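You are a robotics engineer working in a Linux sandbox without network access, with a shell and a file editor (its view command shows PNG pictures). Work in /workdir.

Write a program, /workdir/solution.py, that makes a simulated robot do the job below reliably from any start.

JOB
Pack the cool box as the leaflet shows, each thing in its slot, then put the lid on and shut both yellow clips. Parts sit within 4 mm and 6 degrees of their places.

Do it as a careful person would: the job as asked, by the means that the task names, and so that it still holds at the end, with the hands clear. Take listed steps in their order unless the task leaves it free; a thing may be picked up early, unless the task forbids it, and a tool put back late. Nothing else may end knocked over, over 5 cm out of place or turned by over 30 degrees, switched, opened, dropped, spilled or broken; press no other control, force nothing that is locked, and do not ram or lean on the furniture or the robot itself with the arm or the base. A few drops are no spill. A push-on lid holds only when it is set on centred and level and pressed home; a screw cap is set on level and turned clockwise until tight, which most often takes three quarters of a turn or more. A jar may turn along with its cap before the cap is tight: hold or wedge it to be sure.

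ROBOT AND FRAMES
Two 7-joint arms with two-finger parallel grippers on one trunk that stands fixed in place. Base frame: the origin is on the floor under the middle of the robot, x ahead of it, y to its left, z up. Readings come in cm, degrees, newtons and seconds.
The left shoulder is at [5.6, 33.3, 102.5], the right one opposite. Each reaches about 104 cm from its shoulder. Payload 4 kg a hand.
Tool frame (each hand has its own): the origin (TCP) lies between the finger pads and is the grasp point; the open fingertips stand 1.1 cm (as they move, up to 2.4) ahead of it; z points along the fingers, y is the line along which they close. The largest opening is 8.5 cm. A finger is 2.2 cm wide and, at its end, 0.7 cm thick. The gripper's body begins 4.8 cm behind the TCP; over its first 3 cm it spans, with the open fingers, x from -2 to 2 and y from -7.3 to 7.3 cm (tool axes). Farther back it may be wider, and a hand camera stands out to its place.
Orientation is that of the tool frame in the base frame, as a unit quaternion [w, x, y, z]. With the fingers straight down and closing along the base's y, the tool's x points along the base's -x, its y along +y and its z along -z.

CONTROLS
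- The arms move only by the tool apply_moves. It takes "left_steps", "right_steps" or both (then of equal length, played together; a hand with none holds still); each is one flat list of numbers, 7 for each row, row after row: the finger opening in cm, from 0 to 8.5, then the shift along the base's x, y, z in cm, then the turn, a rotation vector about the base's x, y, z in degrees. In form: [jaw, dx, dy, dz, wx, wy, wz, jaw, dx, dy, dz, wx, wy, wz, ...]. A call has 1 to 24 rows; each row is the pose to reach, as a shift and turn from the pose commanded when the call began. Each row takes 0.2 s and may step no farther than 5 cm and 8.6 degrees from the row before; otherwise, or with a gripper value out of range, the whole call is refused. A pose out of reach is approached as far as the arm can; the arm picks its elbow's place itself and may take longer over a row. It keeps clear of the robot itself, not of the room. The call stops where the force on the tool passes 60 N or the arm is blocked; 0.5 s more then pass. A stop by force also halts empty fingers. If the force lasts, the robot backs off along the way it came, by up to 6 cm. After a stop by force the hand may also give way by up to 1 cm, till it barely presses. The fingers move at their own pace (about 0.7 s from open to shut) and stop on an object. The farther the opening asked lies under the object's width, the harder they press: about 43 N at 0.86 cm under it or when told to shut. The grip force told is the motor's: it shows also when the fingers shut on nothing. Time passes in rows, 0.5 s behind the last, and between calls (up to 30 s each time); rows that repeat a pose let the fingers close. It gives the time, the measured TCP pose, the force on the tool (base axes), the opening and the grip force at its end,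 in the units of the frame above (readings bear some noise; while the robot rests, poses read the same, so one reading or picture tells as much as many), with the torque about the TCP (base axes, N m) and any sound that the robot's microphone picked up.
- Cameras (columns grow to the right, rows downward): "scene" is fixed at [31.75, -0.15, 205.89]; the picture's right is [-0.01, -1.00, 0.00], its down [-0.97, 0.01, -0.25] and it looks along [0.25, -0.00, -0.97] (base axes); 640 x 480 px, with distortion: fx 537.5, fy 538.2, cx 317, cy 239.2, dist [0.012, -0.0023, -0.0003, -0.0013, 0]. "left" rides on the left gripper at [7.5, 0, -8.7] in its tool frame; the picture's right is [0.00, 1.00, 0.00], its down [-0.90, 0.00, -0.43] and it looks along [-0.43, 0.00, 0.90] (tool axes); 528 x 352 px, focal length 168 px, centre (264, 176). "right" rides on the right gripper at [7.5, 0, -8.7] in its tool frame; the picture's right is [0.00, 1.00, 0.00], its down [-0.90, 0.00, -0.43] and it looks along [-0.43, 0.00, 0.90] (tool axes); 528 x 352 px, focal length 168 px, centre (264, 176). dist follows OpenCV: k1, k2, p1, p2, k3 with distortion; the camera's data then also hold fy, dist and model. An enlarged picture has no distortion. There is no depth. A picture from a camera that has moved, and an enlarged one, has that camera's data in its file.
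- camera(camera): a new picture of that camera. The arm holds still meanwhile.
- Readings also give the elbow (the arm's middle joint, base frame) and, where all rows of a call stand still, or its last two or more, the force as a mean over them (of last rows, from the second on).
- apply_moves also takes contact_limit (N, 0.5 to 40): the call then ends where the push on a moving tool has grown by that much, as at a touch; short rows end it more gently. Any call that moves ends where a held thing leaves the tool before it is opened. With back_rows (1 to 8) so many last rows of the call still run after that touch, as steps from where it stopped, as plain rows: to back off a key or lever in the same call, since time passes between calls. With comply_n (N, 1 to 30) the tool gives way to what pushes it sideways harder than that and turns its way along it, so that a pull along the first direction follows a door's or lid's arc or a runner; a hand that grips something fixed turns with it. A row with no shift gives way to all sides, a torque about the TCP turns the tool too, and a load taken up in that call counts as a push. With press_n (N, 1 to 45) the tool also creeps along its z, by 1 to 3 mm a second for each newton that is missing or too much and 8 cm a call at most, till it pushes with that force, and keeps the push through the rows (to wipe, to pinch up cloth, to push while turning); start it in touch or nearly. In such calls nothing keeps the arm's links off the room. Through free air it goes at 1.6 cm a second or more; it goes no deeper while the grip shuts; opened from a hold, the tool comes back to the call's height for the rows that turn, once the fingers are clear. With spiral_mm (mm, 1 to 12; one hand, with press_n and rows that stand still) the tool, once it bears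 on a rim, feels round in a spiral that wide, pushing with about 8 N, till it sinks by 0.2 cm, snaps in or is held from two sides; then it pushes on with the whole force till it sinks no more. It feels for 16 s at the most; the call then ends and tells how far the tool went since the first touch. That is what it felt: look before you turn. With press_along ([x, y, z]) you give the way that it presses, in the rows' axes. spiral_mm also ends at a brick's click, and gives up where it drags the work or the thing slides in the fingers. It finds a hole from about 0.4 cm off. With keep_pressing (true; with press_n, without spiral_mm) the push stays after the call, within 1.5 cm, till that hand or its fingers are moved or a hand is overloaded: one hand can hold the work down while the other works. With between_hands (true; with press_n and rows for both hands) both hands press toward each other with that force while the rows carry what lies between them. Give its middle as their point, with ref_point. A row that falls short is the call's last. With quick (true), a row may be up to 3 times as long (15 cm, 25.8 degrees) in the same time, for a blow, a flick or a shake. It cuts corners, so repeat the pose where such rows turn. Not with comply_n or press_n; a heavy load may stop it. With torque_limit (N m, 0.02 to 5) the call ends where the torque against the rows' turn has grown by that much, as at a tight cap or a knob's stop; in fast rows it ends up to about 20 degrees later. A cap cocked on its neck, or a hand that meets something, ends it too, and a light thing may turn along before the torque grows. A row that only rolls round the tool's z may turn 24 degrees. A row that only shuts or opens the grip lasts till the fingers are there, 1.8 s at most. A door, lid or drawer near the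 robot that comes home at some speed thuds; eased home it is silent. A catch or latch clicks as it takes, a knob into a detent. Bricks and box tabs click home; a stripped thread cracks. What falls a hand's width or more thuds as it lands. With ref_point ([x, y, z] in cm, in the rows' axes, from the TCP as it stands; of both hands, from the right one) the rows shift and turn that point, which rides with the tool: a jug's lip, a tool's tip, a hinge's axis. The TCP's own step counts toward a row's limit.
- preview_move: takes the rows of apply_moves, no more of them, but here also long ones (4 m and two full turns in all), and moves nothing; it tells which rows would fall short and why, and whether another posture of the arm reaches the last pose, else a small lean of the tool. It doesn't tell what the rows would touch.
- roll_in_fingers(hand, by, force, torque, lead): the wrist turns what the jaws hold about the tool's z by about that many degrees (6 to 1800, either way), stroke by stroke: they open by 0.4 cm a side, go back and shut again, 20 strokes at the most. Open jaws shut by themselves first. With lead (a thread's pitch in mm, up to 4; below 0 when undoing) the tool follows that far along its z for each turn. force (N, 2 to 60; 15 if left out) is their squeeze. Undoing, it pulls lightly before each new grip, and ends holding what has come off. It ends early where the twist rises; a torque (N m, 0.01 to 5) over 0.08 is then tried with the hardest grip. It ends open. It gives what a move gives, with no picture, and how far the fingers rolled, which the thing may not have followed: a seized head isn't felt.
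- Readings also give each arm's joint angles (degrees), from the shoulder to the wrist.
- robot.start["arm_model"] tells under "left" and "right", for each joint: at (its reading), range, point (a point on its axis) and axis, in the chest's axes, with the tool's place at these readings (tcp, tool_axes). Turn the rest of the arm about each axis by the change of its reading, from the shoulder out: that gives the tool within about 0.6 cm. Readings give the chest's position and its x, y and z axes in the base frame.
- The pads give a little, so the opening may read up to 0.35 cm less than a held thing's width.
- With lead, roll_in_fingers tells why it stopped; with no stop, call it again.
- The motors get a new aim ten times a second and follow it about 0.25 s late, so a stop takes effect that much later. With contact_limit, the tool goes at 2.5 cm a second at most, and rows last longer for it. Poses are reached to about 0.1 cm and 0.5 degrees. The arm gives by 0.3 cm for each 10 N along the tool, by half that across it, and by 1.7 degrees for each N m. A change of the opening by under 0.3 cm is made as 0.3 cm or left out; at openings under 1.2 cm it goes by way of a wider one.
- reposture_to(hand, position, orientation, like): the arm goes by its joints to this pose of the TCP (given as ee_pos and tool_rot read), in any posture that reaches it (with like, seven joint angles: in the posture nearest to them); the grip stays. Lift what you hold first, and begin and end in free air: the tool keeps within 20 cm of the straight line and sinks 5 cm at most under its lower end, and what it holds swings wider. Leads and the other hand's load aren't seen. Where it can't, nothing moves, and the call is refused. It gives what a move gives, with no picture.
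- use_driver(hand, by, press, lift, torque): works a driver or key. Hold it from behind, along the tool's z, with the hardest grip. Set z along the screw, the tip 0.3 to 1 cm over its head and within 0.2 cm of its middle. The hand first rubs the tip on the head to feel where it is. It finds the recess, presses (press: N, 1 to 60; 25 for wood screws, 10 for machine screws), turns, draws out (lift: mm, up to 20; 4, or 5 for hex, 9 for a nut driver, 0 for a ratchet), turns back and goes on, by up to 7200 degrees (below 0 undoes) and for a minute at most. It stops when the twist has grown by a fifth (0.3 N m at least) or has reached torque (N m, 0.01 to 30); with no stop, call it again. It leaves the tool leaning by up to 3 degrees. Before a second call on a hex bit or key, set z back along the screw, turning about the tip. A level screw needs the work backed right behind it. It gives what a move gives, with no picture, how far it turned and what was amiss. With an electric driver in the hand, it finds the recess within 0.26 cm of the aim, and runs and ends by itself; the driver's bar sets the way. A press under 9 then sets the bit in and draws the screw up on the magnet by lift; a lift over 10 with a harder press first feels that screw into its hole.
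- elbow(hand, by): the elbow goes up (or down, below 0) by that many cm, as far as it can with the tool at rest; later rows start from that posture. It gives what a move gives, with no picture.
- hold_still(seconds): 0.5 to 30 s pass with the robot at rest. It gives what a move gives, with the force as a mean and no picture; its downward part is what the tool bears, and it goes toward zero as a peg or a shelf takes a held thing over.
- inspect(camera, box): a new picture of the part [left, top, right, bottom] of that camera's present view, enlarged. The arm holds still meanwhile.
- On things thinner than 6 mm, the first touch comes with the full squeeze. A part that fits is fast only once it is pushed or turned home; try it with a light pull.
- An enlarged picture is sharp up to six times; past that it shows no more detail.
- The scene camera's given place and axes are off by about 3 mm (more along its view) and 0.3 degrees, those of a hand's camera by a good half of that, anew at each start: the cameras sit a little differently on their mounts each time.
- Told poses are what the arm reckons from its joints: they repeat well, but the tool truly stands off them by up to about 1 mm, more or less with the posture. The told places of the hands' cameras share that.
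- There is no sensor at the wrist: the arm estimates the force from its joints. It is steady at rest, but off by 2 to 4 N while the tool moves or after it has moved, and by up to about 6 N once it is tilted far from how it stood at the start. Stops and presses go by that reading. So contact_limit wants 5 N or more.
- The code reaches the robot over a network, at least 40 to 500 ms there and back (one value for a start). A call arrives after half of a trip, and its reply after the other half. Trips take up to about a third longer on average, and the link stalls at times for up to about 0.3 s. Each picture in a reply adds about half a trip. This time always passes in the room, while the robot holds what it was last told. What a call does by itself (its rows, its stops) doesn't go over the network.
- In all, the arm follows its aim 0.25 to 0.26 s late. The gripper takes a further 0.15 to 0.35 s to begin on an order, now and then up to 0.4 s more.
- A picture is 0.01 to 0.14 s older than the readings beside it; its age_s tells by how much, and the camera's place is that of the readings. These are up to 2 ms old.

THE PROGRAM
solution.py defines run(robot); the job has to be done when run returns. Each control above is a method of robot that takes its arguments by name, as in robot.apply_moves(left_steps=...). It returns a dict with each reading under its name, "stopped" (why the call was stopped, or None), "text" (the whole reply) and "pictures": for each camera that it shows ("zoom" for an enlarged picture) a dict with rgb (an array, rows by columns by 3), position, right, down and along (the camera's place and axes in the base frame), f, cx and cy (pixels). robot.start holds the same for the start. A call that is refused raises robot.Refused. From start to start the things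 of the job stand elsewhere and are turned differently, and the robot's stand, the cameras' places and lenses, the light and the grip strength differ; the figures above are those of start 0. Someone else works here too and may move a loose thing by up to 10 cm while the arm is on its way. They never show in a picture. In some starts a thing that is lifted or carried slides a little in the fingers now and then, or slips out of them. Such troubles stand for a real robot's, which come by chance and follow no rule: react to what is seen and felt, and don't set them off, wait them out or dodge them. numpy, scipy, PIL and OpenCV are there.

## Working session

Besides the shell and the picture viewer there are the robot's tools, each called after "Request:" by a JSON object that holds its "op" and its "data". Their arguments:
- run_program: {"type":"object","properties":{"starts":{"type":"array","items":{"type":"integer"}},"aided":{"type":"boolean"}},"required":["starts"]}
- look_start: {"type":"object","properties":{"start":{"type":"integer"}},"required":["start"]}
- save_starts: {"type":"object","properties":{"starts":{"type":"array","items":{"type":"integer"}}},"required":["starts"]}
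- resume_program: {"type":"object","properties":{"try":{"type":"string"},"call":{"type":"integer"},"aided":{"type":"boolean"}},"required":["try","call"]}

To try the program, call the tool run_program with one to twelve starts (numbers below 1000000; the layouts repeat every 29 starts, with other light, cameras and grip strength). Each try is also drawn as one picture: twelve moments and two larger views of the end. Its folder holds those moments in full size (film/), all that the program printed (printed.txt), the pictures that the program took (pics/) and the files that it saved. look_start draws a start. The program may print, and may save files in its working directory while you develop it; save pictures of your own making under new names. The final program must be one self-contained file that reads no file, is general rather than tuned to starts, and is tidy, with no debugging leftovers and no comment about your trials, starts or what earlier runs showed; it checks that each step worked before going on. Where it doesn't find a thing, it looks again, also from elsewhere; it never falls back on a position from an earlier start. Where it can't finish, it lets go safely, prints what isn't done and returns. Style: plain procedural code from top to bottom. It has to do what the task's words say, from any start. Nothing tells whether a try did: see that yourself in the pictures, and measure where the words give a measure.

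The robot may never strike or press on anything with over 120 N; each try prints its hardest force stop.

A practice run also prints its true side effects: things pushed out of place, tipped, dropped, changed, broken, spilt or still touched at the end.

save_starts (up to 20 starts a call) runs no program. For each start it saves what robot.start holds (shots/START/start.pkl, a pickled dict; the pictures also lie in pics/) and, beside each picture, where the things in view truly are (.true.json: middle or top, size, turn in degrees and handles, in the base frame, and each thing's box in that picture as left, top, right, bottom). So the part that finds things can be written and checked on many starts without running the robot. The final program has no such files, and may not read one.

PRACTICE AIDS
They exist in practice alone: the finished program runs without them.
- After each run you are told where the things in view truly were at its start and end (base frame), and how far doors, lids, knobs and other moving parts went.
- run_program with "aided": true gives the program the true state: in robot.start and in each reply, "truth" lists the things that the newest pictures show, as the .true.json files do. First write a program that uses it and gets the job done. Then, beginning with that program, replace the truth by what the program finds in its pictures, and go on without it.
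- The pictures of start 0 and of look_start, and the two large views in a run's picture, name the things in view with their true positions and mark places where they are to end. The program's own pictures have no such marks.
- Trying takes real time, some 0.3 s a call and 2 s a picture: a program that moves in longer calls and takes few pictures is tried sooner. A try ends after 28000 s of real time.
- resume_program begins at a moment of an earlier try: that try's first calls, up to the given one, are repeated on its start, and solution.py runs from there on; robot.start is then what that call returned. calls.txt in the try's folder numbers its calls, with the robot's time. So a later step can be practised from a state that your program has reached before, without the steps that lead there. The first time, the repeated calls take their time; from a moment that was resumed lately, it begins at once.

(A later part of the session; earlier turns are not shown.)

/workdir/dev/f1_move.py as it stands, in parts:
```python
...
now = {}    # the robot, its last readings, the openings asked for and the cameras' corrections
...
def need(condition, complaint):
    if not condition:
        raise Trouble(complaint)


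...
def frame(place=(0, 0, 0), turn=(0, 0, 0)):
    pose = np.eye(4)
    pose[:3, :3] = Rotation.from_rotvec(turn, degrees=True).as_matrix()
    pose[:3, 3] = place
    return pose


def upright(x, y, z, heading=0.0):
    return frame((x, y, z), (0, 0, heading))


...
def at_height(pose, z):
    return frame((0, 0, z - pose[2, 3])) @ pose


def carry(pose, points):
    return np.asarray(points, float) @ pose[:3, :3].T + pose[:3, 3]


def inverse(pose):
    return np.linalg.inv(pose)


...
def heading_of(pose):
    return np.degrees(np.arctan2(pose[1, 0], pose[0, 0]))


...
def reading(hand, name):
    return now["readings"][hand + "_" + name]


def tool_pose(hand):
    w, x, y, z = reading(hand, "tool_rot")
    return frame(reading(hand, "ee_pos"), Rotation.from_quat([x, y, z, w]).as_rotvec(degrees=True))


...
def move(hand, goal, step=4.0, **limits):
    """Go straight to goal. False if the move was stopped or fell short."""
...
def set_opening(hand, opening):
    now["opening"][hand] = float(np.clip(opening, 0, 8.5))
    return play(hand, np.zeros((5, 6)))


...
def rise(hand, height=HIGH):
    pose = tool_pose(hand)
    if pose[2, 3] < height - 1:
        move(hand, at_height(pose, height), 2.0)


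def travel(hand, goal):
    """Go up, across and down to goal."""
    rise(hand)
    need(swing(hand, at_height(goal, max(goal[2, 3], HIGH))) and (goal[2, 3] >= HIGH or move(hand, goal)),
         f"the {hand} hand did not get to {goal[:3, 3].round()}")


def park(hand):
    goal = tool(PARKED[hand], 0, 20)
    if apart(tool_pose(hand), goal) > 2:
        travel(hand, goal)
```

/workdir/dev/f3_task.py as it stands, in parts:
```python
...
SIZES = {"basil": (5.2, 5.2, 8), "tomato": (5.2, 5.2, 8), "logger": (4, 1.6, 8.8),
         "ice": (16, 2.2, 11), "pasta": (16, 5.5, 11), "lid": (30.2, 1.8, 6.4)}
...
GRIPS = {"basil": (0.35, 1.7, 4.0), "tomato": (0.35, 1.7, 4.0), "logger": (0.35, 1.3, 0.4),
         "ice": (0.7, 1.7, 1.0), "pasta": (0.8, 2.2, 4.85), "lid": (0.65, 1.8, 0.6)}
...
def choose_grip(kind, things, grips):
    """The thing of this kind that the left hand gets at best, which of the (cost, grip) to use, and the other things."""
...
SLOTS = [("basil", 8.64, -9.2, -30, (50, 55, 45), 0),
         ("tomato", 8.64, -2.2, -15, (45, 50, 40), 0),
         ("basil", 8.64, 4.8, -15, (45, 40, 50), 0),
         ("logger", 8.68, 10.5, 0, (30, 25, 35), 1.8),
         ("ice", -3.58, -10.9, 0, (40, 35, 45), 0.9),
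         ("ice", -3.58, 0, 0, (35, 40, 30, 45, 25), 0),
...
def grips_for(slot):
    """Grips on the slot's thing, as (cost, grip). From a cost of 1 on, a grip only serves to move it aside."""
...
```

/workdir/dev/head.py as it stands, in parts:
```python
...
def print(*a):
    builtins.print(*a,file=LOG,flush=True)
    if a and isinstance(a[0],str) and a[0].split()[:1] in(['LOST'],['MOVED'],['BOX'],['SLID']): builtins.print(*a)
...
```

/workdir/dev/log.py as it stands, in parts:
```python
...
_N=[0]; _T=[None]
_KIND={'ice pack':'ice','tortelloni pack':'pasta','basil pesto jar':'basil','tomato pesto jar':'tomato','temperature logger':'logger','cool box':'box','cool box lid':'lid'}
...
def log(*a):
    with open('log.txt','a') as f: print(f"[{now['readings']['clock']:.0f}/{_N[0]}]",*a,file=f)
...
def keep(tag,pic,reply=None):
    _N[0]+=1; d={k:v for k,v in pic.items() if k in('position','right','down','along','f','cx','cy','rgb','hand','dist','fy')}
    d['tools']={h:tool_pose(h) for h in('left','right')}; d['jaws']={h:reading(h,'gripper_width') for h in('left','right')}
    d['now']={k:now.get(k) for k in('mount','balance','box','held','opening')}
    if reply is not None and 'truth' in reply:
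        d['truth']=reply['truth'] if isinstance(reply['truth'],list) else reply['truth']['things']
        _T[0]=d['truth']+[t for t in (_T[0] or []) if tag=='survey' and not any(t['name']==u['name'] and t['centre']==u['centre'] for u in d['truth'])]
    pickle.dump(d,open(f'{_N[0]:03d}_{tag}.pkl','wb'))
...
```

Request:
{"op": "run_program", "data": {"starts": [116,117,118,119,120,121,122,123,124,125,126,127], "aided": true}}

```text
start 116: the program ran to its end; ended at 378 s after 227 calls; force stops 0; side effects: none; picture: runs/024_start116/film.png
truly, at the start (base frame, cm): cool box middle [70.1, -5.1, 81.0], turned -100.0 degrees; ice pack middle [83.6, 20.7, 79.5], turned -106.0 degrees; ice pack middle [67.5, 47.8, 79.5], turned -87.0 degrees; ice pack middle [63.7, 29.0, 79.5], turned -5.0 degrees; tortelloni pack middle [75.3, 28.6, 79.5], turned -92.0 degrees; tortelloni pack middle [78.1, 37.2, 79.5], turned -93.0 degrees; basil pesto jar middle [57.1, 19.6, 78.0], turned -84.0 degrees; tomato pesto jar middle [55.5, 29.6, 78.0], turned -109.0 degrees; basil pesto jar middle [54.2, 41.4, 78.0], turned -63.0 degrees; temperature logger middle [60.5, 42.1, 78.4], turned -165.0 degrees; cool box lid middle [70.0, -41.5, 77.2], turned 0.0 degrees; cool box right clip middle [67.0, -23.0, 84.6], turned to 115.0 degrees (shut 0.0, open 115.0); cool box left clip middle [73.3, 12.8, 84.6], turned to 115.0 degrees (shut 0.0, open 115.0)
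truly, at the end (base frame, cm): cool box middle [70.1, -5.1, 81.0], turned -100.0 degrees; ice pack middle [83.6, 20.7, 79.5], turned -106.0 degrees; ice pack middle [67.5, 47.8, 79.5], turned -87.0 degrees; ice pack middle [63.7, 29.0, 79.5], turned -5.0 degrees; tortelloni pack middle [75.3, 28.6, 79.5], turned -92.0 degrees; tortelloni pack middle [78.1, 37.2, 79.5], turned -93.0 degrees; basil pesto jar middle [79.5, -1.8, 79.8], turned -84.0 degrees; tomato pesto jar middle [78.3, -8.7, 79.8], turned -105.0 degrees; basil pesto jar middle [77.2, -15.7, 79.8], turned -74.0 degrees; temperature logger middle [61.2, 35.3, 76.0], turned 179.0 degrees; cool box lid middle [70.0, -41.5, 77.2], turned 0.0 degrees; cool box right clip middle [67.0, -23.0, 84.6], turned to 115.0 degrees (shut 0.0, open 115.0)
truly, parts that move: cool box right clip turns from 0 (shut) to 115 (open) degrees: 115 at the start, 115 to 115 on the way, 115 at the end; cool box left clip turns from 0 (shut) to 115 (open) degrees: 115 at the start, 115 to 115 on the way, 115 at the end
Trouble: the basil pesto jar slipped out of the fingers
Trouble: the temperature logger slipped out of the fingers
Trouble: the hand cannot get at the temperature logger
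Trouble: the hand cannot get at the temperature logger
Trouble: the hand cannot get at the temperature logger
Trouble: the hand cannot get at the temperature logger
Not done: pack slot 4 (temperature logger), pack slot 5 (ice pack), pack slot 6 (ice pack), pack slot 7 (ice pack), pack slot 8 (tortelloni pack), pack slot 9 (tortelloni pack), measure the cool box with the right camera, put the lid on, shut the right clip, shut the left clip

start 117: the program ran to its end; ended at 1005 s after 485 calls; force stops 0; side effects: none; picture: runs/024_start117/film.png
truly, at the start (base frame, cm): cool box middle [66.6, -3.9, 81.0], turned -99.0 degrees; ice pack middle [74.5, 20.1, 79.5], turned -98.0 degrees; ice pack middle [77.7, 48.3, 79.5], turned -77.0 degrees; ice pack middle [63.2, 24.9, 79.5], turned -3.0 degrees; tortelloni pack middle [78.1, 28.2, 79.5], turned -84.0 degrees; tortelloni pack middle [75.4, 38.5, 79.5], turned -89.0 degrees; basil pesto jar middle [54.9, 19.3, 78.0], turned -105.0 degrees; tomato pesto jar middle [53.2, 30.3, 78.0], turned -98.0 degrees; basil pesto jar middle [55.2, 40.5, 78.0], turned -100.0 degrees; temperature logger middle [62.4, 45.8, 78.4], turned -179.0 degrees; cool box lid middle [67.5, -40.0, 77.2], turned -5.0 degrees; cool box right clip middle [63.8, -21.8, 84.6], turned to 115.0 degrees (shut 0.0, open 115.0); cool box left clip middle [69.4, 14.0, 84.6], turned to 115.0 degrees (shut 0.0, open 115.0)
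truly, at the end (base frame, cm): cool box middle [66.6, -3.9, 81.0], turned -99.0 degrees; ice pack middle [63.0, -3.3, 81.3], turned -99.0 degrees; ice pack middle [61.5, -14.2, 81.3], turned -99.0 degrees; tortelloni pack middle [63.9, 2.1, 81.3], turned 89.0 degrees; tortelloni pack middle [62.2, -8.6, 81.3], turned 89.0 degrees; basil pesto jar middle [76.0, -0.4, 79.8], turned -103.0 degrees; tomato pesto jar middle [74.9, -7.4, 79.8], turned -81.0 degrees; basil pesto jar middle [73.8, -14.2, 79.8], turned -113.0 degrees; temperature logger middle [76.8, 5.2, 80.2], turned -99.0 degrees; cool box lid middle [66.7, -3.9, 90.4], turned 81.0 degrees; cool box right clip middle [64.2, -19.1, 88.3], turned to -0.0 degrees (shut 0.0, open 115.0)
truly, parts that move: cool box right clip turns from 0 (shut) to 115 (open) degrees: 115 at the start, -0 to 115 on the way, -0 at the end; cool box left clip turns from 0 (shut) to 115 (open) degrees: 115 at the start, -0 to 115 on the way, -0 at the end
nudges ice 4 1
The cool box is packed and shut.

start 118: the program ran to its end; ended at 904 s after 481 calls; force stops 0; side effects: none; picture: runs/024_start118/film.png
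truly, at the start (base frame, cm): cool box middle [65.0, -1.2, 81.0], turned -86.0 degrees; ice pack middle [80.0, 22.9, 79.5], turned -93.0 degrees; ice pack middle [72.1, 47.7, 79.5], turned -92.0 degrees; ice pack middle [61.9, 29.8, 79.5], turned 0.0 degrees; tortelloni pack middle [81.5, 29.3, 79.5], turned -87.0 degrees; tortelloni pack middle [75.4, 38.0, 79.5], turned -85.0 degrees; basil pesto jar middle [52.8, 21.8, 78.0], turned -92.0 degrees; tomato pesto jar middle [54.4, 29.0, 78.0], turned -82.0 degrees; basil pesto jar middle [54.6, 37.7, 78.0], turned -96.0 degrees; temperature logger middle [60.5, 43.1, 78.4], turned 166.0 degrees; cool box lid middle [67.4, -34.2, 77.2], turned -4.0 degrees; cool box right clip middle [66.2, -19.3, 84.6], turned to 115.0 degrees (shut 0.0, open 115.0); cool box left clip middle [63.9, 16.9, 84.6], turned to 115.0 degrees (shut 0.0, open 115.0)
truly, at the end (base frame, cm): cool box middle [65.0, -1.2, 81.0], turned -86.0 degrees; ice pack middle [62.3, -12.3, 81.3], turned -86.0 degrees; ice pack middle [61.7, -1.4, 81.3], turned 94.0 degrees; tortelloni pack middle [61.9, -6.8, 81.3], turned 119.0 degrees; tortelloni pack middle [61.3, 4.0, 81.3], turned 119.0 degrees; basil pesto jar middle [73.5, 4.2, 79.8], turned -64.0 degrees; tomato pesto jar middle [73.9, -2.9, 79.8], turned -39.0 degrees; basil pesto jar middle [74.4, -9.9, 79.8], turned -98.0 degrees; temperature logger middle [73.1, 9.8, 80.2], turned 93.0 degrees; cool box lid middle [65.1, -1.2, 90.4], turned 94.0 degrees
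truly, parts that move: cool box right clip turns from 0 (shut) to 115 (open) degrees: 115 at the start, -0 to 115 on the way, -0 at the end; cool box left clip turns from 0 (shut) to 115 (open) degrees: 115 at the start, 0 to 115 on the way, -0 at the end
The cool box is packed and shut.

start 119: the program ran to its end; ended at 1063 s after 473 calls; force stops 0; side effects: none; picture: runs/024_start119/film.png
truly, at the start (base frame, cm): cool box middle [68.3, -3.2, 81.0], turned -75.0 degrees; ice pack middle [75.4, 21.0, 79.5], turned -90.0 degrees; ice pack middle [76.6, 48.1, 79.5], turned -124.0 degrees; ice pack middle [62.3, 29.4, 79.5], turned 7.0 degrees; tortelloni pack middle [81.8, 27.1, 79.5], turned -89.0 degrees; tortelloni pack middle [75.2, 36.1, 79.5], turned -81.0 degrees; basil pesto jar middle [53.1, 21.2, 78.0], turned -85.0 degrees; tomato pesto jar middle [54.0, 29.6, 78.0], turned -83.0 degrees; basil pesto jar middle [57.2, 42.2, 78.0], turned -94.0 degrees; temperature logger middle [63.4, 41.7, 78.4], turned 177.0 degrees; cool box lid middle [68.4, -41.4, 77.2], turned 13.0 degrees; cool box left clip middle [63.4, 14.2, 84.6], turned to 115.0 degrees (shut 0.0, open 115.0); cool box right clip middle [73.1, -20.7, 84.6], turned to 115.0 degrees (shut 0.0, open 115.0)
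truly, at the end (base frame, cm): cool box middle [68.3, -3.2, 81.0], turned -75.0 degrees; ice pack middle [62.2, 6.4, 81.3], turned -74.0 degrees; ice pack middle [67.8, -14.7, 81.3], turned -75.0 degrees; ice pack middle [65.1, -4.2, 81.3], turned 105.0 degrees; tortelloni pack middle [66.4, -9.3, 81.3], turned 122.0 degrees; tortelloni pack middle [63.5, 1.0, 81.3], turned 122.0 degrees; basil pesto jar middle [75.4, 3.8, 79.8], turned -44.0 degrees; tomato pesto jar middle [77.2, -3.0, 79.8], turned -43.0 degrees; basil pesto jar middle [79.1, -9.7, 79.8], turned -84.0 degrees; temperature logger middle [73.8, 9.3, 80.2], turned -74.0 degrees; cool box lid middle [68.3, -3.3, 90.4], turned 105.0 degrees
truly, parts that move: cool box left clip turns from 0 (shut) to 115 (open) degrees: 115 at the start, -0 to 115 on the way, 0 at the end; cool box right clip turns from 0 (shut) to 115 (open) degrees: 115 at the start, 0 to 115 on the way, -0 at the end
nudges ice 4 1
The cool box is packed and shut.

start 120: the program ran to its end; ended at 908 s after 473 calls; force stops 0; side effects: none; picture: runs/024_start120/film.png
truly, at the start (base frame, cm): cool box middle [67.7, -4.8, 81.0], turned -90.0 degrees; ice pack middle [78.7, 20.1, 79.5], turned -85.0 degrees; ice pack middle [77.3, 46.9, 79.5], turned -106.0 degrees; ice pack middle [63.2, 26.4, 79.5], turned 7.0 degrees; tortelloni pack middle [76.9, 29.6, 79.5], turned -92.0 degrees; tortelloni pack middle [76.1, 38.2, 79.5], turned -87.0 degrees; basil pesto jar middle [56.3, 16.4, 78.0], turned -101.0 degrees; tomato pesto jar middle [53.0, 25.1, 78.0], turned -85.0 degrees; basil pesto jar middle [55.1, 39.8, 78.0], turned -90.0 degrees; temperature logger middle [60.4, 41.7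, 78.4], turned 173.0 degrees; cool box lid middle [68.1, -38.4, 77.2], turned 9.0 degrees; cool box right clip middle [67.6, -22.9, 84.6], turned to 115.0 degrees (shut 0.0, open 115.0); cool box left clip middle [67.9, 13.4, 84.6], turned to 115.0 degrees (shut 0.0, open 115.0)
truly, at the end (base frame, cm): cool box middle [67.7, -4.7, 81.0], turned -90.0 degrees; ice pack middle [64.2, -4.8, 81.3], turned -90.0 degrees; ice pack middle [64.1, -15.6, 81.3], turned -91.0 degrees; ice pack middle [64.3, 6.2, 81.3], turned 90.0 degrees; tortelloni pack middle [64.2, -10.2, 81.3], turned 90.0 degrees; tortelloni pack middle [64.3, 0.7, 81.3], turned 90.0 degrees; basil pesto jar middle [76.4, 0.1, 79.8], turned -92.0 degrees; tomato pesto jar middle [76.3, -6.9, 79.8], turned -61.0 degrees; basil pesto jar middle [76.4, -14.0, 79.8], turned -95.0 degrees; temperature logger middle [76.4, 5.6, 80.2], turned -90.0 degrees; cool box lid middle [67.7, -4.8, 90.4], turned 90.0 degrees; cool box right clip middle [67.6, -20.2, 88.3], turned to -0.0 degrees (shut 0.0, open 115.0)
truly, parts that move: cool box right clip turns from 0 (shut) to 115 (open) degrees: 115 at the start, -0 to 115 on the way, -0 at the end; cool box left clip turns from 0 (shut) to 115 (open) degrees: 115 at the start, -0 to 115 on the way, -0 at the end
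The cool box is packed and shut.

start 121: the program ran to its end; ended at 818 s after 478 calls; force stops 0; side effects: none; picture: runs/024_start121/film.png
truly, at the start (base frame, cm): cool box middle [70.1, -3.5, 81.0], turned -93.0 degrees; ice pack middle [84.4, 22.8, 79.5], turned -94.0 degrees; ice pack middle [66.1, 48.1, 79.5], turned -89.0 degrees; ice pack middle [63.4, 29.4, 79.5], turned 1.0 degrees; tortelloni pack middle [75.2, 29.6, 79.5], turned -91.0 degrees; tortelloni pack middle [81.0, 37.4, 79.5], turned -90.0 degrees; basil pesto jar middle [53.4, 19.8, 78.0], turned -102.0 degrees; tomato pesto jar middle [55.3, 28.7, 78.0], turned -94.0 degrees; basil pesto jar middle [56.3, 36.4, 78.0], turned -94.0 degrees; temperature logger middle [69.3, 37.9, 78.4], turned 179.0 degrees; cool box lid middle [70.3, -41.3, 77.2], turned -9.0 degrees; cool box right clip middle [69.1, -21.6, 84.6], turned to 115.0 degrees (shut 0.0, open 115.0); cool box left clip middle [71.1, 14.6, 84.6], turned to 115.0 degrees (shut 0.0, open 115.0)
truly, at the end (base frame, cm): cool box middle [70.1, -3.5, 81.0], turned -93.0 degrees; ice pack middle [66.5, -3.4, 81.3], turned -93.0 degrees; ice pack middle [66.2, -14.1, 81.3], turned -93.0 degrees; tortelloni pack middle [66.9, 2.1, 81.3], turned 88.0 degrees; tortelloni pack middle [66.3, -8.8, 81.3], turned 88.0 degrees; basil pesto jar middle [79.0, 0.9, 79.8], turned -80.0 degrees; tomato pesto jar middle [78.6, -6.1, 79.8], turned -88.0 degrees; basil pesto jar middle [78.1, -13.2, 79.8], turned -88.0 degrees; temperature logger middle [79.3, 6.6, 80.2], turned -93.0 degrees; cool box lid middle [70.0, -3.5, 90.4], turned 87.0 degrees
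truly, parts that move: cool box right clip turns from 0 (shut) to 115 (open) degrees: 115 at the start, -0 to 115 on the way, -0 at the end; cool box left clip turns from 0 (shut) to 115 (open) degrees: 115 at the start, -0 to 115 on the way, -0 at the end
The cool box is packed and shut.

start 122: the program ran to its end; ended at 1010 s after 506 calls; force stops 0; side effects: none; picture: runs/024_start122/film.png
truly, at the start (base frame, cm): cool box middle [68.8, -3.0, 81.0], turned -72.0 degrees; ice pack middle [74.6, 20.9, 79.5], turned -95.0 degrees; ice pack middle [79.9, 45.2, 79.5], turned -88.0 degrees; ice pack middle [62.2, 28.3, 79.5], turned 5.0 degrees; tortelloni pack middle [74.3, 28.7, 79.5], turned -93.0 degrees; tortelloni pack middle [76.4, 37.6, 79.5], turned -83.0 degrees; basil pesto jar middle [53.3, 21.6, 78.0], turned -92.0 degrees; tomato pesto jar middle [54.8, 30.4, 78.0], turned -94.0 degrees; basil pesto jar middle [55.1, 41.8, 78.0], turned -73.0 degrees; temperature logger middle [64.7, 45.2, 78.4], turned -160.0 degrees; cool box lid middle [72.1, -43.5, 77.2], turned -10.0 degrees; cool box left clip middle [63.2, 14.2, 84.6], turned to 115.0 degrees (shut 0.0, open 115.0); cool box right clip middle [74.5, -20.3, 84.6], turned to 115.0 degrees (shut 0.0, open 115.0)
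truly, at the end (base frame, cm): cool box middle [68.8, -3.0, 81.0], turned -72.0 degrees; ice pack middle [69.1, -14.4, 81.3], turned -72.0 degrees; ice pack middle [65.6, -4.2, 81.3], turned -72.0 degrees; ice pack middle [62.3, 6.3, 81.3], turned 108.0 degrees; tortelloni pack middle [63.8, 1.0, 81.3], turned 119.0 degrees; tortelloni pack middle [67.2, -9.4, 81.3], turned 119.0 degrees; basil pesto jar middle [75.6, 4.2, 79.8], turned -49.0 degrees; tomato pesto jar middle [77.7, -2.5, 79.8], turned -69.0 degrees; basil pesto jar middle [80.0, -9.1, 79.8], turned -60.0 degrees; temperature logger middle [73.8, 9.6, 80.2], turned -72.0 degrees; cool box lid middle [68.8, -3.1, 90.4], turned 108.0 degrees
truly, parts that move: cool box left clip turns from 0 (shut) to 115 (open) degrees: 115 at the start, -0 to 115 on the way, -0 at the end; cool box right clip turns from 0 (shut) to 115 (open) degrees: 115 at the start, 0 to 115 on the way, -0 at the end
Trouble: the tortelloni pack slipped out of the fingers
The cool box is packed and shut.

start 123: the program ran to its end; ended at 516 s after 328 calls; force stops 0; side effects: none; picture: runs/024_start123/film.png
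truly, at the start (base frame, cm): cool box middle [67.0, -3.6, 81.0], turned -102.0 degrees; ice pack middle [81.1, 19.2, 79.5], turned -85.0 degrees; ice pack middle [77.6, 44.6, 79.5], turned -84.0 degrees; ice pack middle [63.1, 27.4, 79.5], turned -1.0 degrees; tortelloni pack middle [78.9, 28.6, 79.5], turned -81.0 degrees; tortelloni pack middle [75.9, 38.1, 79.5], turned -88.0 degrees; basil pesto jar middle [56.4, 20.3, 78.0], turned -80.0 degrees; tomato pesto jar middle [53.7, 30.2, 78.0], turned -83.0 degrees; basil pesto jar middle [54.8, 41.1, 78.0], turned -76.0 degrees; temperature logger middle [61.5, 39.3, 78.4], turned 179.0 degrees; cool box lid middle [68.3, -40.5, 77.2], turned 12.0 degrees; cool box right clip middle [63.1, -21.3, 84.6], turned to 115.0 degrees (shut 0.0, open 115.0); cool box left clip middle [70.9, 14.1, 84.6], turned to 115.0 degrees (shut 0.0, open 115.0)
truly, at the end (base frame, cm): cool box middle [67.0, -3.6, 81.0], turned -102.0 degrees; ice pack middle [61.2, -13.6, 81.3], turned -102.0 degrees; ice pack middle [77.5, 43.1, 79.5], turned -89.0 degrees; ice pack middle [63.5, -2.9, 81.3], turned 78.0 degrees; tortelloni pack middle [78.9, 28.6, 79.5], turned -81.0 degrees; tortelloni pack middle [75.9, 38.1, 79.5], turned 89.0 degrees; basil pesto jar middle [76.4, -0.7, 79.8], turned -82.0 degrees; tomato pesto jar middle [75.0, -7.7, 79.8], turned -70.0 degrees; basil pesto jar middle [73.5, -14.5, 79.8], turned -93.0 degrees; temperature logger middle [77.7, 4.8, 80.2], turned -103.0 degrees; cool box lid middle [68.3, -40.5, 77.2], turned 12.0 degrees; cool box right clip middle [63.1, -21.3, 84.6], turned to 115.0 degrees (shut 0.0, open 115.0)
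truly, parts that move: cool box right clip turns from 0 (shut) to 115 (open) degrees: 115 at the start, 115 to 115 on the way, 115 at the end; cool box left clip turns from 0 (shut) to 115 (open) degrees: 115 at the start, 115 to 115 on the way, 115 at the end
Trouble: the ice pack slipped out of the fingers
Trouble: the hand cannot get at the ice pack
Trouble: the hand cannot get at the ice pack
Trouble: the hand cannot get at the ice pack
Trouble: the hand cannot get at the ice pack
Not done: pack slot 7 (ice pack), pack slot 8 (tortelloni pack), pack slot 9 (tortelloni pack), measure the cool box with the right camera, put the lid on, shut the right clip, shut the left clip

start 124: the program ran to its end; ended at 818 s after 477 calls; force stops 0; side effects: none; picture: runs/024_start124/film.png
truly, at the start (base frame, cm): cool box middle [67.0, -4.7, 81.0], turned -101.0 degrees; ice pack middle [75.2, 20.6, 79.5], turned -105.0 degrees; ice pack middle [77.1, 48.8, 79.5], turned -122.0 degrees; ice pack middle [63.1, 25.1, 79.5], turned -2.0 degrees; tortelloni pack middle [74.5, 28.6, 79.5], turned -92.0 degrees; tortelloni pack middle [86.7, 37.2, 79.5], turned -80.0 degrees; basil pesto jar middle [54.5, 21.3, 78.0], turned -92.0 degrees; tomato pesto jar middle [56.9, 29.5, 78.0], turned -106.0 degrees; basil pesto jar middle [57.4, 41.7, 78.0], turned -92.0 degrees; temperature logger middle [75.3, 38.3, 78.4], turned -158.0 degrees; cool box lid middle [69.5, -39.3, 77.2], turned 3.0 degrees; cool box right clip middle [63.5, -22.5, 84.6], turned to 115.0 degrees (shut 0.0, open 115.0); cool box left clip middle [70.4, 13.1, 84.6], turned to 115.0 degrees (shut 0.0, open 115.0)
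truly, at the end (base frame, cm): cool box middle [67.0, -4.7, 81.0], turned -101.0 degrees; ice pack middle [63.5, -4.1, 81.3], turned -101.0 degrees; ice pack middle [61.5, -14.7, 81.3], turned -101.0 degrees; ice pack middle [65.7, 6.6, 81.3], turned 79.0 degrees; tortelloni pack middle [62.5, -9.4, 81.3], turned 91.0 degrees; tortelloni pack middle [64.5, 1.3, 81.3], turned 91.0 degrees; basil pesto jar middle [76.4, -1.6, 79.8], turned -78.0 degrees; tomato pesto jar middle [75.1, -8.5, 79.8], turned -107.0 degrees; basil pesto jar middle [73.7, -15.4, 79.8], turned -108.0 degrees; temperature logger middle [77.5, 3.9, 80.2], turned -101.0 degrees; cool box lid middle [67.1, -4.6, 90.4], turned 79.0 degrees; cool box right clip middle [64.0, -19.8, 88.3], turned to -0.0 degrees (shut 0.0, open 115.0)
truly, parts that move: cool box right clip turns from 0 (shut) to 115 (open) degrees: 115 at the start, -0 to 115 on the way, -0 at the end; cool box left clip turns from 0 (shut) to 115 (open) degrees: 115 at the start, -0 to 115 on the way, -0 at the end
The cool box is packed and shut.

start 125: the program ran to its end; ended at 851 s after 464 calls; force stops 0; side effects: none; picture: runs/024_start125/film.png
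truly, at the start (base frame, cm): cool box middle [65.5, -4.1, 81.0], turned -85.0 degrees; ice pack middle [78.4, 21.0, 79.5], turned -98.0 degrees; ice pack middle [73.9, 45.8, 79.5], turned -101.0 degrees; ice pack middle [64.8, 26.5, 79.5], turned 8.0 degrees; tortelloni pack middle [76.6, 28.6, 79.5], turned -89.0 degrees; tortelloni pack middle [77.8, 37.7, 79.5], turned -89.0 degrees; basil pesto jar middle [57.7, 20.1, 78.0], turned -78.0 degrees; tomato pesto jar middle [52.9, 29.8, 78.0], turned -89.0 degrees; basil pesto jar middle [54.1, 41.4, 78.0], turned -113.0 degrees; temperature logger middle [60.2, 44.0, 78.4], turned -180.0 degrees; cool box lid middle [70.9, -42.4, 77.2], turned 16.0 degrees; cool box right clip middle [67.1, -22.2, 84.6], turned to 115.0 degrees (shut 0.0, open 115.0); cool box left clip middle [63.9, 13.9, 84.6], turned to 115.0 degrees (shut 0.0, open 115.0)
truly, at the end (base frame, cm): cool box middle [65.5, -4.1, 81.0], turned -85.0 degrees; ice pack middle [62.0, -4.4, 81.3], turned -85.0 degrees; ice pack middle [63.0, -15.3, 81.3], turned -84.0 degrees; ice pack middle [61.0, 6.5, 81.3], turned 95.0 degrees; tortelloni pack middle [61.5, 1.0, 81.3], turned 104.0 degrees; tortelloni pack middle [62.5, -9.9, 81.3], turned 104.0 degrees; basil pesto jar middle [73.7, 1.4, 79.8], turned -63.0 degrees; tomato pesto jar middle [74.4, -5.6, 79.8], turned -59.0 degrees; basil pesto jar middle [74.8, -12.6, 79.8], turned -113.0 degrees; temperature logger middle [73.2, 7.1, 80.2], turned -84.0 degrees; cool box lid middle [65.6, -4.2, 90.4], turned 95.0 degrees; cool box right clip middle [66.9, -19.5, 88.3], turned to -0.0 degrees (shut 0.0, open 115.0)
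truly, parts that move: cool box right clip turns from 0 (shut) to 115 (open) degrees: 115 at the start, -0 to 115 on the way, -0 at the end; cool box left clip turns from 0 (shut) to 115 (open) degrees: 115 at the start, -0 to 115 on the way, -0 at the end
The cool box is packed and shut.

start 126: the program ran to its end; ended at 883 s after 478 calls; force stops 0; side effects: none; picture: runs/024_start126/film.png
truly, at the start (base frame, cm): cool box middle [71.0, -4.1, 81.0], turned -102.0 degrees; ice pack middle [83.0, 19.5, 79.5], turned -97.0 degrees; ice pack middle [67.2, 48.7, 79.5], turned -92.0 degrees; ice pack middle [62.0, 27.6, 79.5], turned 1.0 degrees; tortelloni pack middle [74.3, 28.9, 79.5], turned -84.0 degrees; tortelloni pack middle [76.1, 37.3, 79.5], turned -87.0 degrees; basil pesto jar middle [55.2, 20.3, 78.0], turned -86.0 degrees; tomato pesto jar middle [55.7, 30.1, 78.0], turned -93.0 degrees; basil pesto jar middle [57.2, 41.6, 78.0], turned -99.0 degrees; temperature logger middle [63.7, 42.6, 78.4], turned -176.0 degrees; cool box lid middle [67.5, -43.3, 77.2], turned 3.0 degrees; cool box right clip middle [67.1, -21.8, 84.6], turned to 115.0 degrees (shut 0.0, open 115.0); cool box left clip middle [74.9, 13.6, 84.6], turned to 115.0 degrees (shut 0.0, open 115.0)
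truly, at the end (base frame, cm): cool box middle [71.5, 0.3, 81.0], turned -102.0 degrees; ice pack middle [65.6, -9.7, 81.3], turned -103.0 degrees; ice pack middle [68.0, 0.9, 81.3], turned -102.0 degrees; tortelloni pack middle [66.8, -4.4, 81.3], turned 77.0 degrees; tortelloni pack middle [69.2, 6.4, 81.3], turned 77.0 degrees; basil pesto jar middle [81.0, 3.1, 79.8], turned -88.0 degrees; tomato pesto jar middle [79.6, -3.7, 79.8], turned -96.0 degrees; basil pesto jar middle [77.9, -10.7, 79.8], turned -117.0 degrees; temperature logger middle [82.2, 8.6, 80.2], turned -102.0 degrees; cool box lid middle [71.5, 0.3, 90.4], turned 78.0 degrees
truly, parts that move: cool box right clip turns from 0 (shut) to 115 (open) degrees: 115 at the start, -0 to 115 on the way, -0 at the end; cool box left clip turns from 0 (shut) to 115 (open) degrees: 115 at the start, -0 to 115 on the way, -0 at the end
The cool box is packed and shut.

start 127: the program ran to its end; ended at 911 s after 507 calls; force stops 0; side effects: none; picture: runs/024_start127/film.png
truly, at the start (base frame, cm): cool box middle [65.6, -4.1, 81.0], turned -97.0 degrees; ice pack middle [80.1, 17.8, 79.5], turned -99.0 degrees; ice pack middle [75.0, 48.3, 79.5], turned -111.0 degrees; ice pack middle [64.7, 26.0, 79.5], turned -10.0 degrees; tortelloni pack middle [78.7, 28.9, 79.5], turned -96.0 degrees; tortelloni pack middle [79.8, 37.3, 79.5], turned -87.0 degrees; basil pesto jar middle [56.5, 19.8, 78.0], turned -57.0 degrees; tomato pesto jar middle [54.6, 30.0, 78.0], turned -85.0 degrees; basil pesto jar middle [55.6, 37.9, 78.0], turned -102.0 degrees; temperature logger middle [64.1, 38.0, 78.4], turned -179.0 degrees; cool box lid middle [66.5, -38.6, 77.2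], turned 2.0 degrees; cool box left clip middle [67.7, 13.9, 84.6], turned to 115.0 degrees (shut 0.0, open 115.0); cool box right clip middle [63.5, -22.1, 84.6], turned to 115.0 degrees (shut 0.0, open 115.0)
truly, at the end (base frame, cm): cool box middle [65.6, -4.1, 81.0], turned -97.0 degrees; ice pack middle [62.0, -3.8, 81.3], turned -97.0 degrees; ice pack middle [60.8, -14.6, 81.3], turned -97.0 degrees; tortelloni pack middle [62.7, 1.7, 81.3], turned 77.0 degrees; tortelloni pack middle [61.5, -9.2, 81.3], turned 77.0 degrees; basil pesto jar middle [74.7, -0.3, 79.8], turned -53.0 degrees; tomato pesto jar middle [74.0, -7.3, 79.8], turned -81.0 degrees; basil pesto jar middle [73.0, -14.3, 79.8], turned -113.0 degrees; temperature logger middle [75.4, 5.3, 80.2], turned -97.0 degrees; cool box lid middle [65.5, -4.0, 90.4], turned 83.0 degrees; cool box right clip middle [63.8, -19.5, 88.3], turned to -0.0 degrees (shut 0.0, open 115.0)
truly, parts that move: cool box left clip turns from 0 (shut) to 115 (open) degrees: 115 at the start, -0 to 115 on the way, -0 at the end; cool box right clip turns from 0 (shut) to 115 (open) degrees: 115 at the start, -0 to 115 on the way, -0 at the end
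Trouble: the tortelloni pack slipped out of the fingers
The cool box is packed and shut.
```

```bash
cd /workdir/runs; for s in 116 122 123 127; do echo == $s; grep -B4 -A1 "left the tool" 024_start$s/log.txt | cut -c1-230; done; tail -32 024_start116/log.txt | head -20 | cut -c1-200
```

```text
== 116
[28/5] grip basil -1.0 0.0 [54.2 41.5 78. ] -25 50
[40/6]   hover basil 0.78 err [0.2 0.7 0. ] yaw 38.0 tilt 0.0/0
[48/7]   around basil 0.68 err [ 1.3 -0.   0. ] yaw 38.0 tilt 0.0/0
[50/8]   grip basil 0.93 err [1.5 1.2 0.1] yaw 37.6 tilt 0.2/0 5.12 23.7 [-1.2  0.   1.9  0.  -0.2  0. ] [0.8 1.5 0.5 0.  0.3 0. ]
[53/8]    move left [ 0.   0.  16.8  0.   0.  -0. ] {} stopped in row 8 (left hand): the held thing left the tool; the comman [] [53.16, 41.96, 92.0] [-80.9, 46.7, -66.3, 127.0, 24.6, -0.5, 35.9]
[53/8] TROUBLE the basil pesto jar slipped out of the fingers
--
[286/41] grip logger -0.74 0.0 [60.6 42.3 78.4] 105 30
[298/42]   hover logger 0.87 err [2.6 2.6 0. ] yaw 0.1 tilt 0.0/0
[303/43]   around logger 0.73 err [2.9 2.7 0. ] yaw 1.0 tilt 0.0/0
[305/44]   grip logger 0.81 err [3.4 2.6 0.4] yaw 0.4 tilt 0.0/1 1.64 23.6 [ 0.1  0.  -0.4 -0.  -0.  -0.4] [-0.   1.2 -0.2  0.   0.   0. ]
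[307/44]    move left [ 0.   0.  16.8  0.  -0.  -0. ] {} stopped in row 7 (left hand): the held thing left the tool; the comman [] [60.4, 41.41, 92.64] [24.2, 48.8, 37.6, 69.0, 2.0, 75.0, -101.8]
[307/44] TROUBLE the temperature logger slipped out of the fingers
== 122
[607/68] grip pasta -0.86 0.05 [76.3 37.5 79.5] 7 30
[615/69]   hover pasta 0.88 err [-0.3 -1.2  0. ] yaw 0.3 tilt 0.0/90
[624/70]   around pasta 0.79 err [-1.2 -0.1  0. ] yaw 0.1 tilt 0.0/90
[627/71]   grip pasta 0.75 err [-1.6 -0.8  0.6] yaw 2.3 tilt 0.2/90 5.17 15.0 [ 0.5  0.  -1.6  0.   1.5  0. ] [-0.6 -0.8 -0.   0.  -0.   0. ]
[630/71]    move left [ 0.   0.  16.7 -0.   0.   0. ] {} stopped in row 7 (left hand): the held thing left the tool; the comman [] [76.16, 37.43, 93.02] [-1.3, 40.1, 2.7, 78.1, 0.5, 31.9, -4.4]
[630/71] TROUBLE the tortelloni pack slipped out of the fingers
== 123
[432/59] grip ice -0.42 0.05 [77.5 44.9 79.5] 6 30
[439/60]   hover ice 1.00 err [-1.5  2.9  0. ] yaw 0.1 tilt 0.0/0
[445/61]   around ice 0.96 err [-1.3  2.9  0. ] yaw 0.3 tilt 0.0/0
[447/62]   grip ice 0.92 err [-1.2  3.8  0.6] yaw 0.3 tilt 0.1/1 2.2 28.5 [-0.1  0.  -1.  -0.  -0.   0.1] [-0.1  2.5  0.2  0.   0.   0. ]
[450/62]    move left [ 0.   0.  16.7 -0.   0.  -0. ] {} stopped in row 6 (left hand): the held thing left the tool; the comman [] [76.96, 44.84, 92.57] [-11.0, 42.5, -0.8, 74.3, -3.1, 33.3, 6.4]
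[450/62] TROUBLE the ice pack slipped out of the fingers
== 127
[613/77] grip pasta -0.96 0.0 [78.6 29.3 79.5] -6 35
[621/78]   hover pasta 0.92 err [0.7 1.9 0. ] yaw -0.2 tilt 0.0/90
[628/79]   around pasta 0.79 err [0.3 1.6 0. ] yaw -0.1 tilt 0.0/90
[631/80]   grip pasta 0.85 err [-0.9  1.7  0.8] yaw 1.1 tilt 0.3/90 5.19 14.3 [ 1.7  0.  -3.4  0.   1.3 -0. ] [-0.5  1.3  0.1  0.   0.2  0. ]
[634/80]    move left [ 0.   0.  16.7  0.   0.   0. ] {} stopped in row 8 (left hand): the held thing left the tool; the comman [] [78.48, 29.19, 93.82] [-0.1, 40.7, -3.4, 78.5, -0.8, 25.8, 5.0]
[634/80] TROUBLE the tortelloni pack slipped out of the fingers
[333/52]   seated logger 0.00 err [ 245.  -275.2   42. ] yaw -8.9 tilt 0.0/90 [-0. -0.  0.]
[335/53]   follow box 1.00 err [1.3 2.4 0. ] yaw 0.2 tilt 0.0/0
[335/53]   seated logger 0.00 err [ 244.6 -275.5   42. ] yaw -8.8 tilt 0.0/90 [0. 0. 0.]
[342/56]   survey logger 0.34 err [ 5.5  2.1 24. ] yaw 3.4 tilt 0.0/90 0.82
[342/56]   survey ice 0.93 err [ 3.6 -1.   0. ] yaw -0.3 tilt 0.0/0 0.97
[342/56]   survey ice 0.87 err [-0.2  3.   0. ] yaw 0.3 tilt 0.0/0 0.89
[342/56]   survey ice 0.95 err [0.6 2.5 0. ] yaw -0.3 tilt 0.0/0 0.89
[342/56]   survey pasta 0.92 err [-0.5  2.6  0. ] yaw -0.4 tilt 0.0/90 1.07
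[342/56]   survey pasta 0.91 err [0.3 2.9 0. ] yaw 0.2 tilt 0.0/90 1.06
[342/56] TROUBLE the hand cannot get at the temperature logger
[348/58]   follow box 1.00 err [0.7 2.9 0. ] yaw 0.1 tilt 0.0/0
[348/58]   seated logger 0.00 err [ 244.8 -274.8   42. ] yaw -8.9 tilt 0.0/90 [0. 0. 0.]
[349/59]   follow box 1.00 err [1.5 2.4 0. ] yaw 0.2 tilt 0.0/0
[349/59]   seated logger 0.00 err [ 244.9 -275.5   42. ] yaw -8.8 tilt 0.0/90 [0. 0. 0.]
[356/62]   survey logger 0.36 err [ 8.   2.5 24. ] yaw 1.5 tilt 0.0/90 0.82
[356/62]   survey ice 0.97 err [ 3.2 -1.   0. ] yaw -0.2 tilt 0.0/0 0.97
[356/62]   survey ice 0.94 err [0.6 2.5 0. ] yaw -0.3 tilt 0.0/0 0.89
[356/62]   survey ice 0.86 err [0.  2.9 0. ] yaw 0.3 tilt 0.0/0 0.89
[356/62]   survey pasta 0.93 err [-0.4  2.6  0. ] yaw -0.3 tilt 0.0/90 1.07
[356/62]   survey pasta 0.90 err [0.3 2.7 0. ] yaw 0.3 tilt 0.0/90 1.06
```

View /workdir/runs/024_start116/film.png

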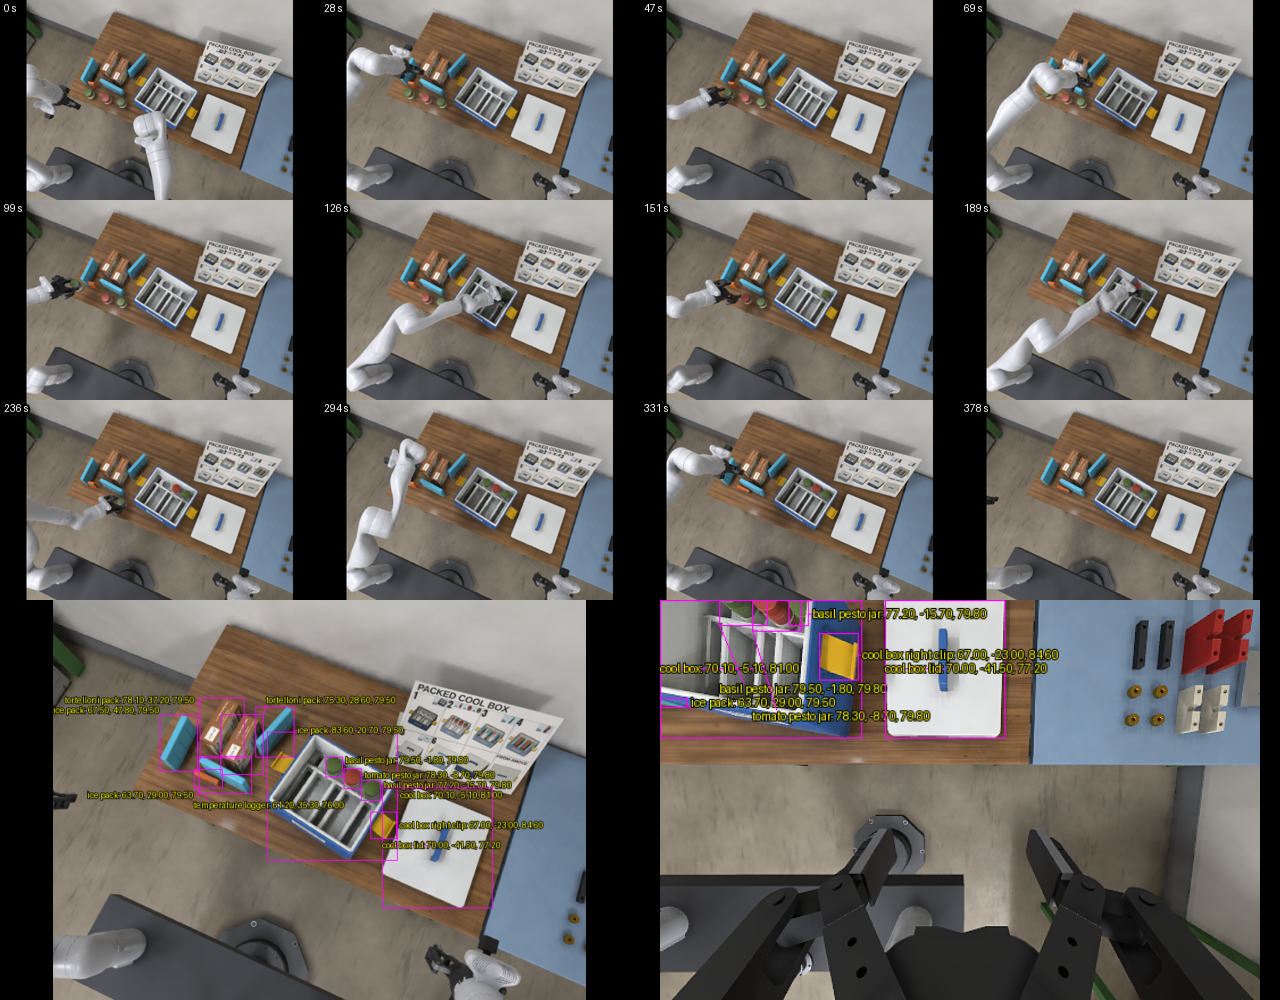

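```bash
cd /workdir/dev; cp ../solution.py sol_024.py; cat > x_slip.py <<'E'

def truth_things():
    r=now['robot'].camera(camera='scene'); keep('scene',r['pictures']['scene'],r)
    return _T[0]
def as_things(T):
    return [(_KIND[t['name']],upright(*t['centre'],t['yaw']+90)) for t in T if _KIND.get(t['name']) in ('ice','pasta','basil','tomato','logger')]
def run(robot):
    now.update(robot=robot, readings=robot.start, opening={"left": 8.5, "right": 8.5}, held={}, balance={}, mount={"left": np.eye(4), "right": np.eye(4)})
    rng=np.random.default_rng(1)
    park('right'); park('left')
    T=truth_things(); b=[t for t in T if t['name']=='cool box'][0]
    now['box']=upright(*b['centre'][:2],0,b['yaw']+90)
    lifts=0
    for rnd,(kind,which,count) in enumerate([('ice',0,12),('ice',1,12),('ice',2,10),('logger',0,10),('basil',0,6),('tomato',0,6)]):
        n=0
        while n<count:
            try:
                park('left'); T=truth_things(); things=as_things(T)
                raw=[t for t in T if _KIND.get(t['name'])==kind]
                if which>=len(raw) or raw[which]['tilt']>3: break
                me=[i for i,t in enumerate(things) if t[0]==kind][which]
                th=[(k if (i==me or k!=kind) else ('x'+k),p) for i,(k,p) in enumerate(things)]
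                for k in list(SIZES): SIZES['x'+k]=SIZES[k]
                slot=[s for s in SLOTS if s[0]==kind][which]
                pose,cost,grip,others=choose_grip(kind,th,grips_for(slot))
                w=SIZES[kind][1]; goal=pose@frame(np.r_[rng.normal(0,0.12,2),0])@grip
                travel('left',at_height(goal,92)); set_opening('left',w+1.3)
                need(move('left',goal,1.0,contact_limit=8),'down')
                while n<count:
                    n+=1; lifts+=1
                    set_opening('left',GRIPS[kind][2])
                    if reading('left','gripper_width')<GRIPS[kind][2]+0.12: print('missed',kind); set_opening('left',w+1.3); break
                    ok=move('left',frame((0,0,16.8))@goal,2.0)
                    if not ok or reading('left','gripper_width')<GRIPS[kind][2]+0.12:
                        z=tool_pose('left')[2,3]-goal[2,3]
                        set_opening('left',w+0.4); rise('left'); park('left'); T=truth_things()
                        t=min([t for t in T if _KIND.get(t['name'])==kind],key=lambda t:np.linalg.norm(t['centre'][:2]-pose[:2,3]))
                        print('SLIP',kind,lifts,'z',round(z,1),'shift',carry(inverse(pose),t['centre']).round(1),'tilt',t['tilt'],'turn',round((t['yaw']+90-heading_of(pose)+90)%180-90),'pic',_N[0])
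                        break
                    move('left',frame((0,0,1.5))@goal,3.0); move('left',frame((0,0,-0.1))@goal,0.4,contact_limit=6)
                    set_opening('left',w+1.3); move('left',goal)
                rise('left')
            except Trouble as t:
                log('T',t); set_opening('left',SIZES[kind][1]+1); rise('left'); break
    print('lifts',lifts)
E
cat f1_move.py f2_see.py f3_task.py log.py x_slip.py > ../solution.py
```

```text
(no output)
```

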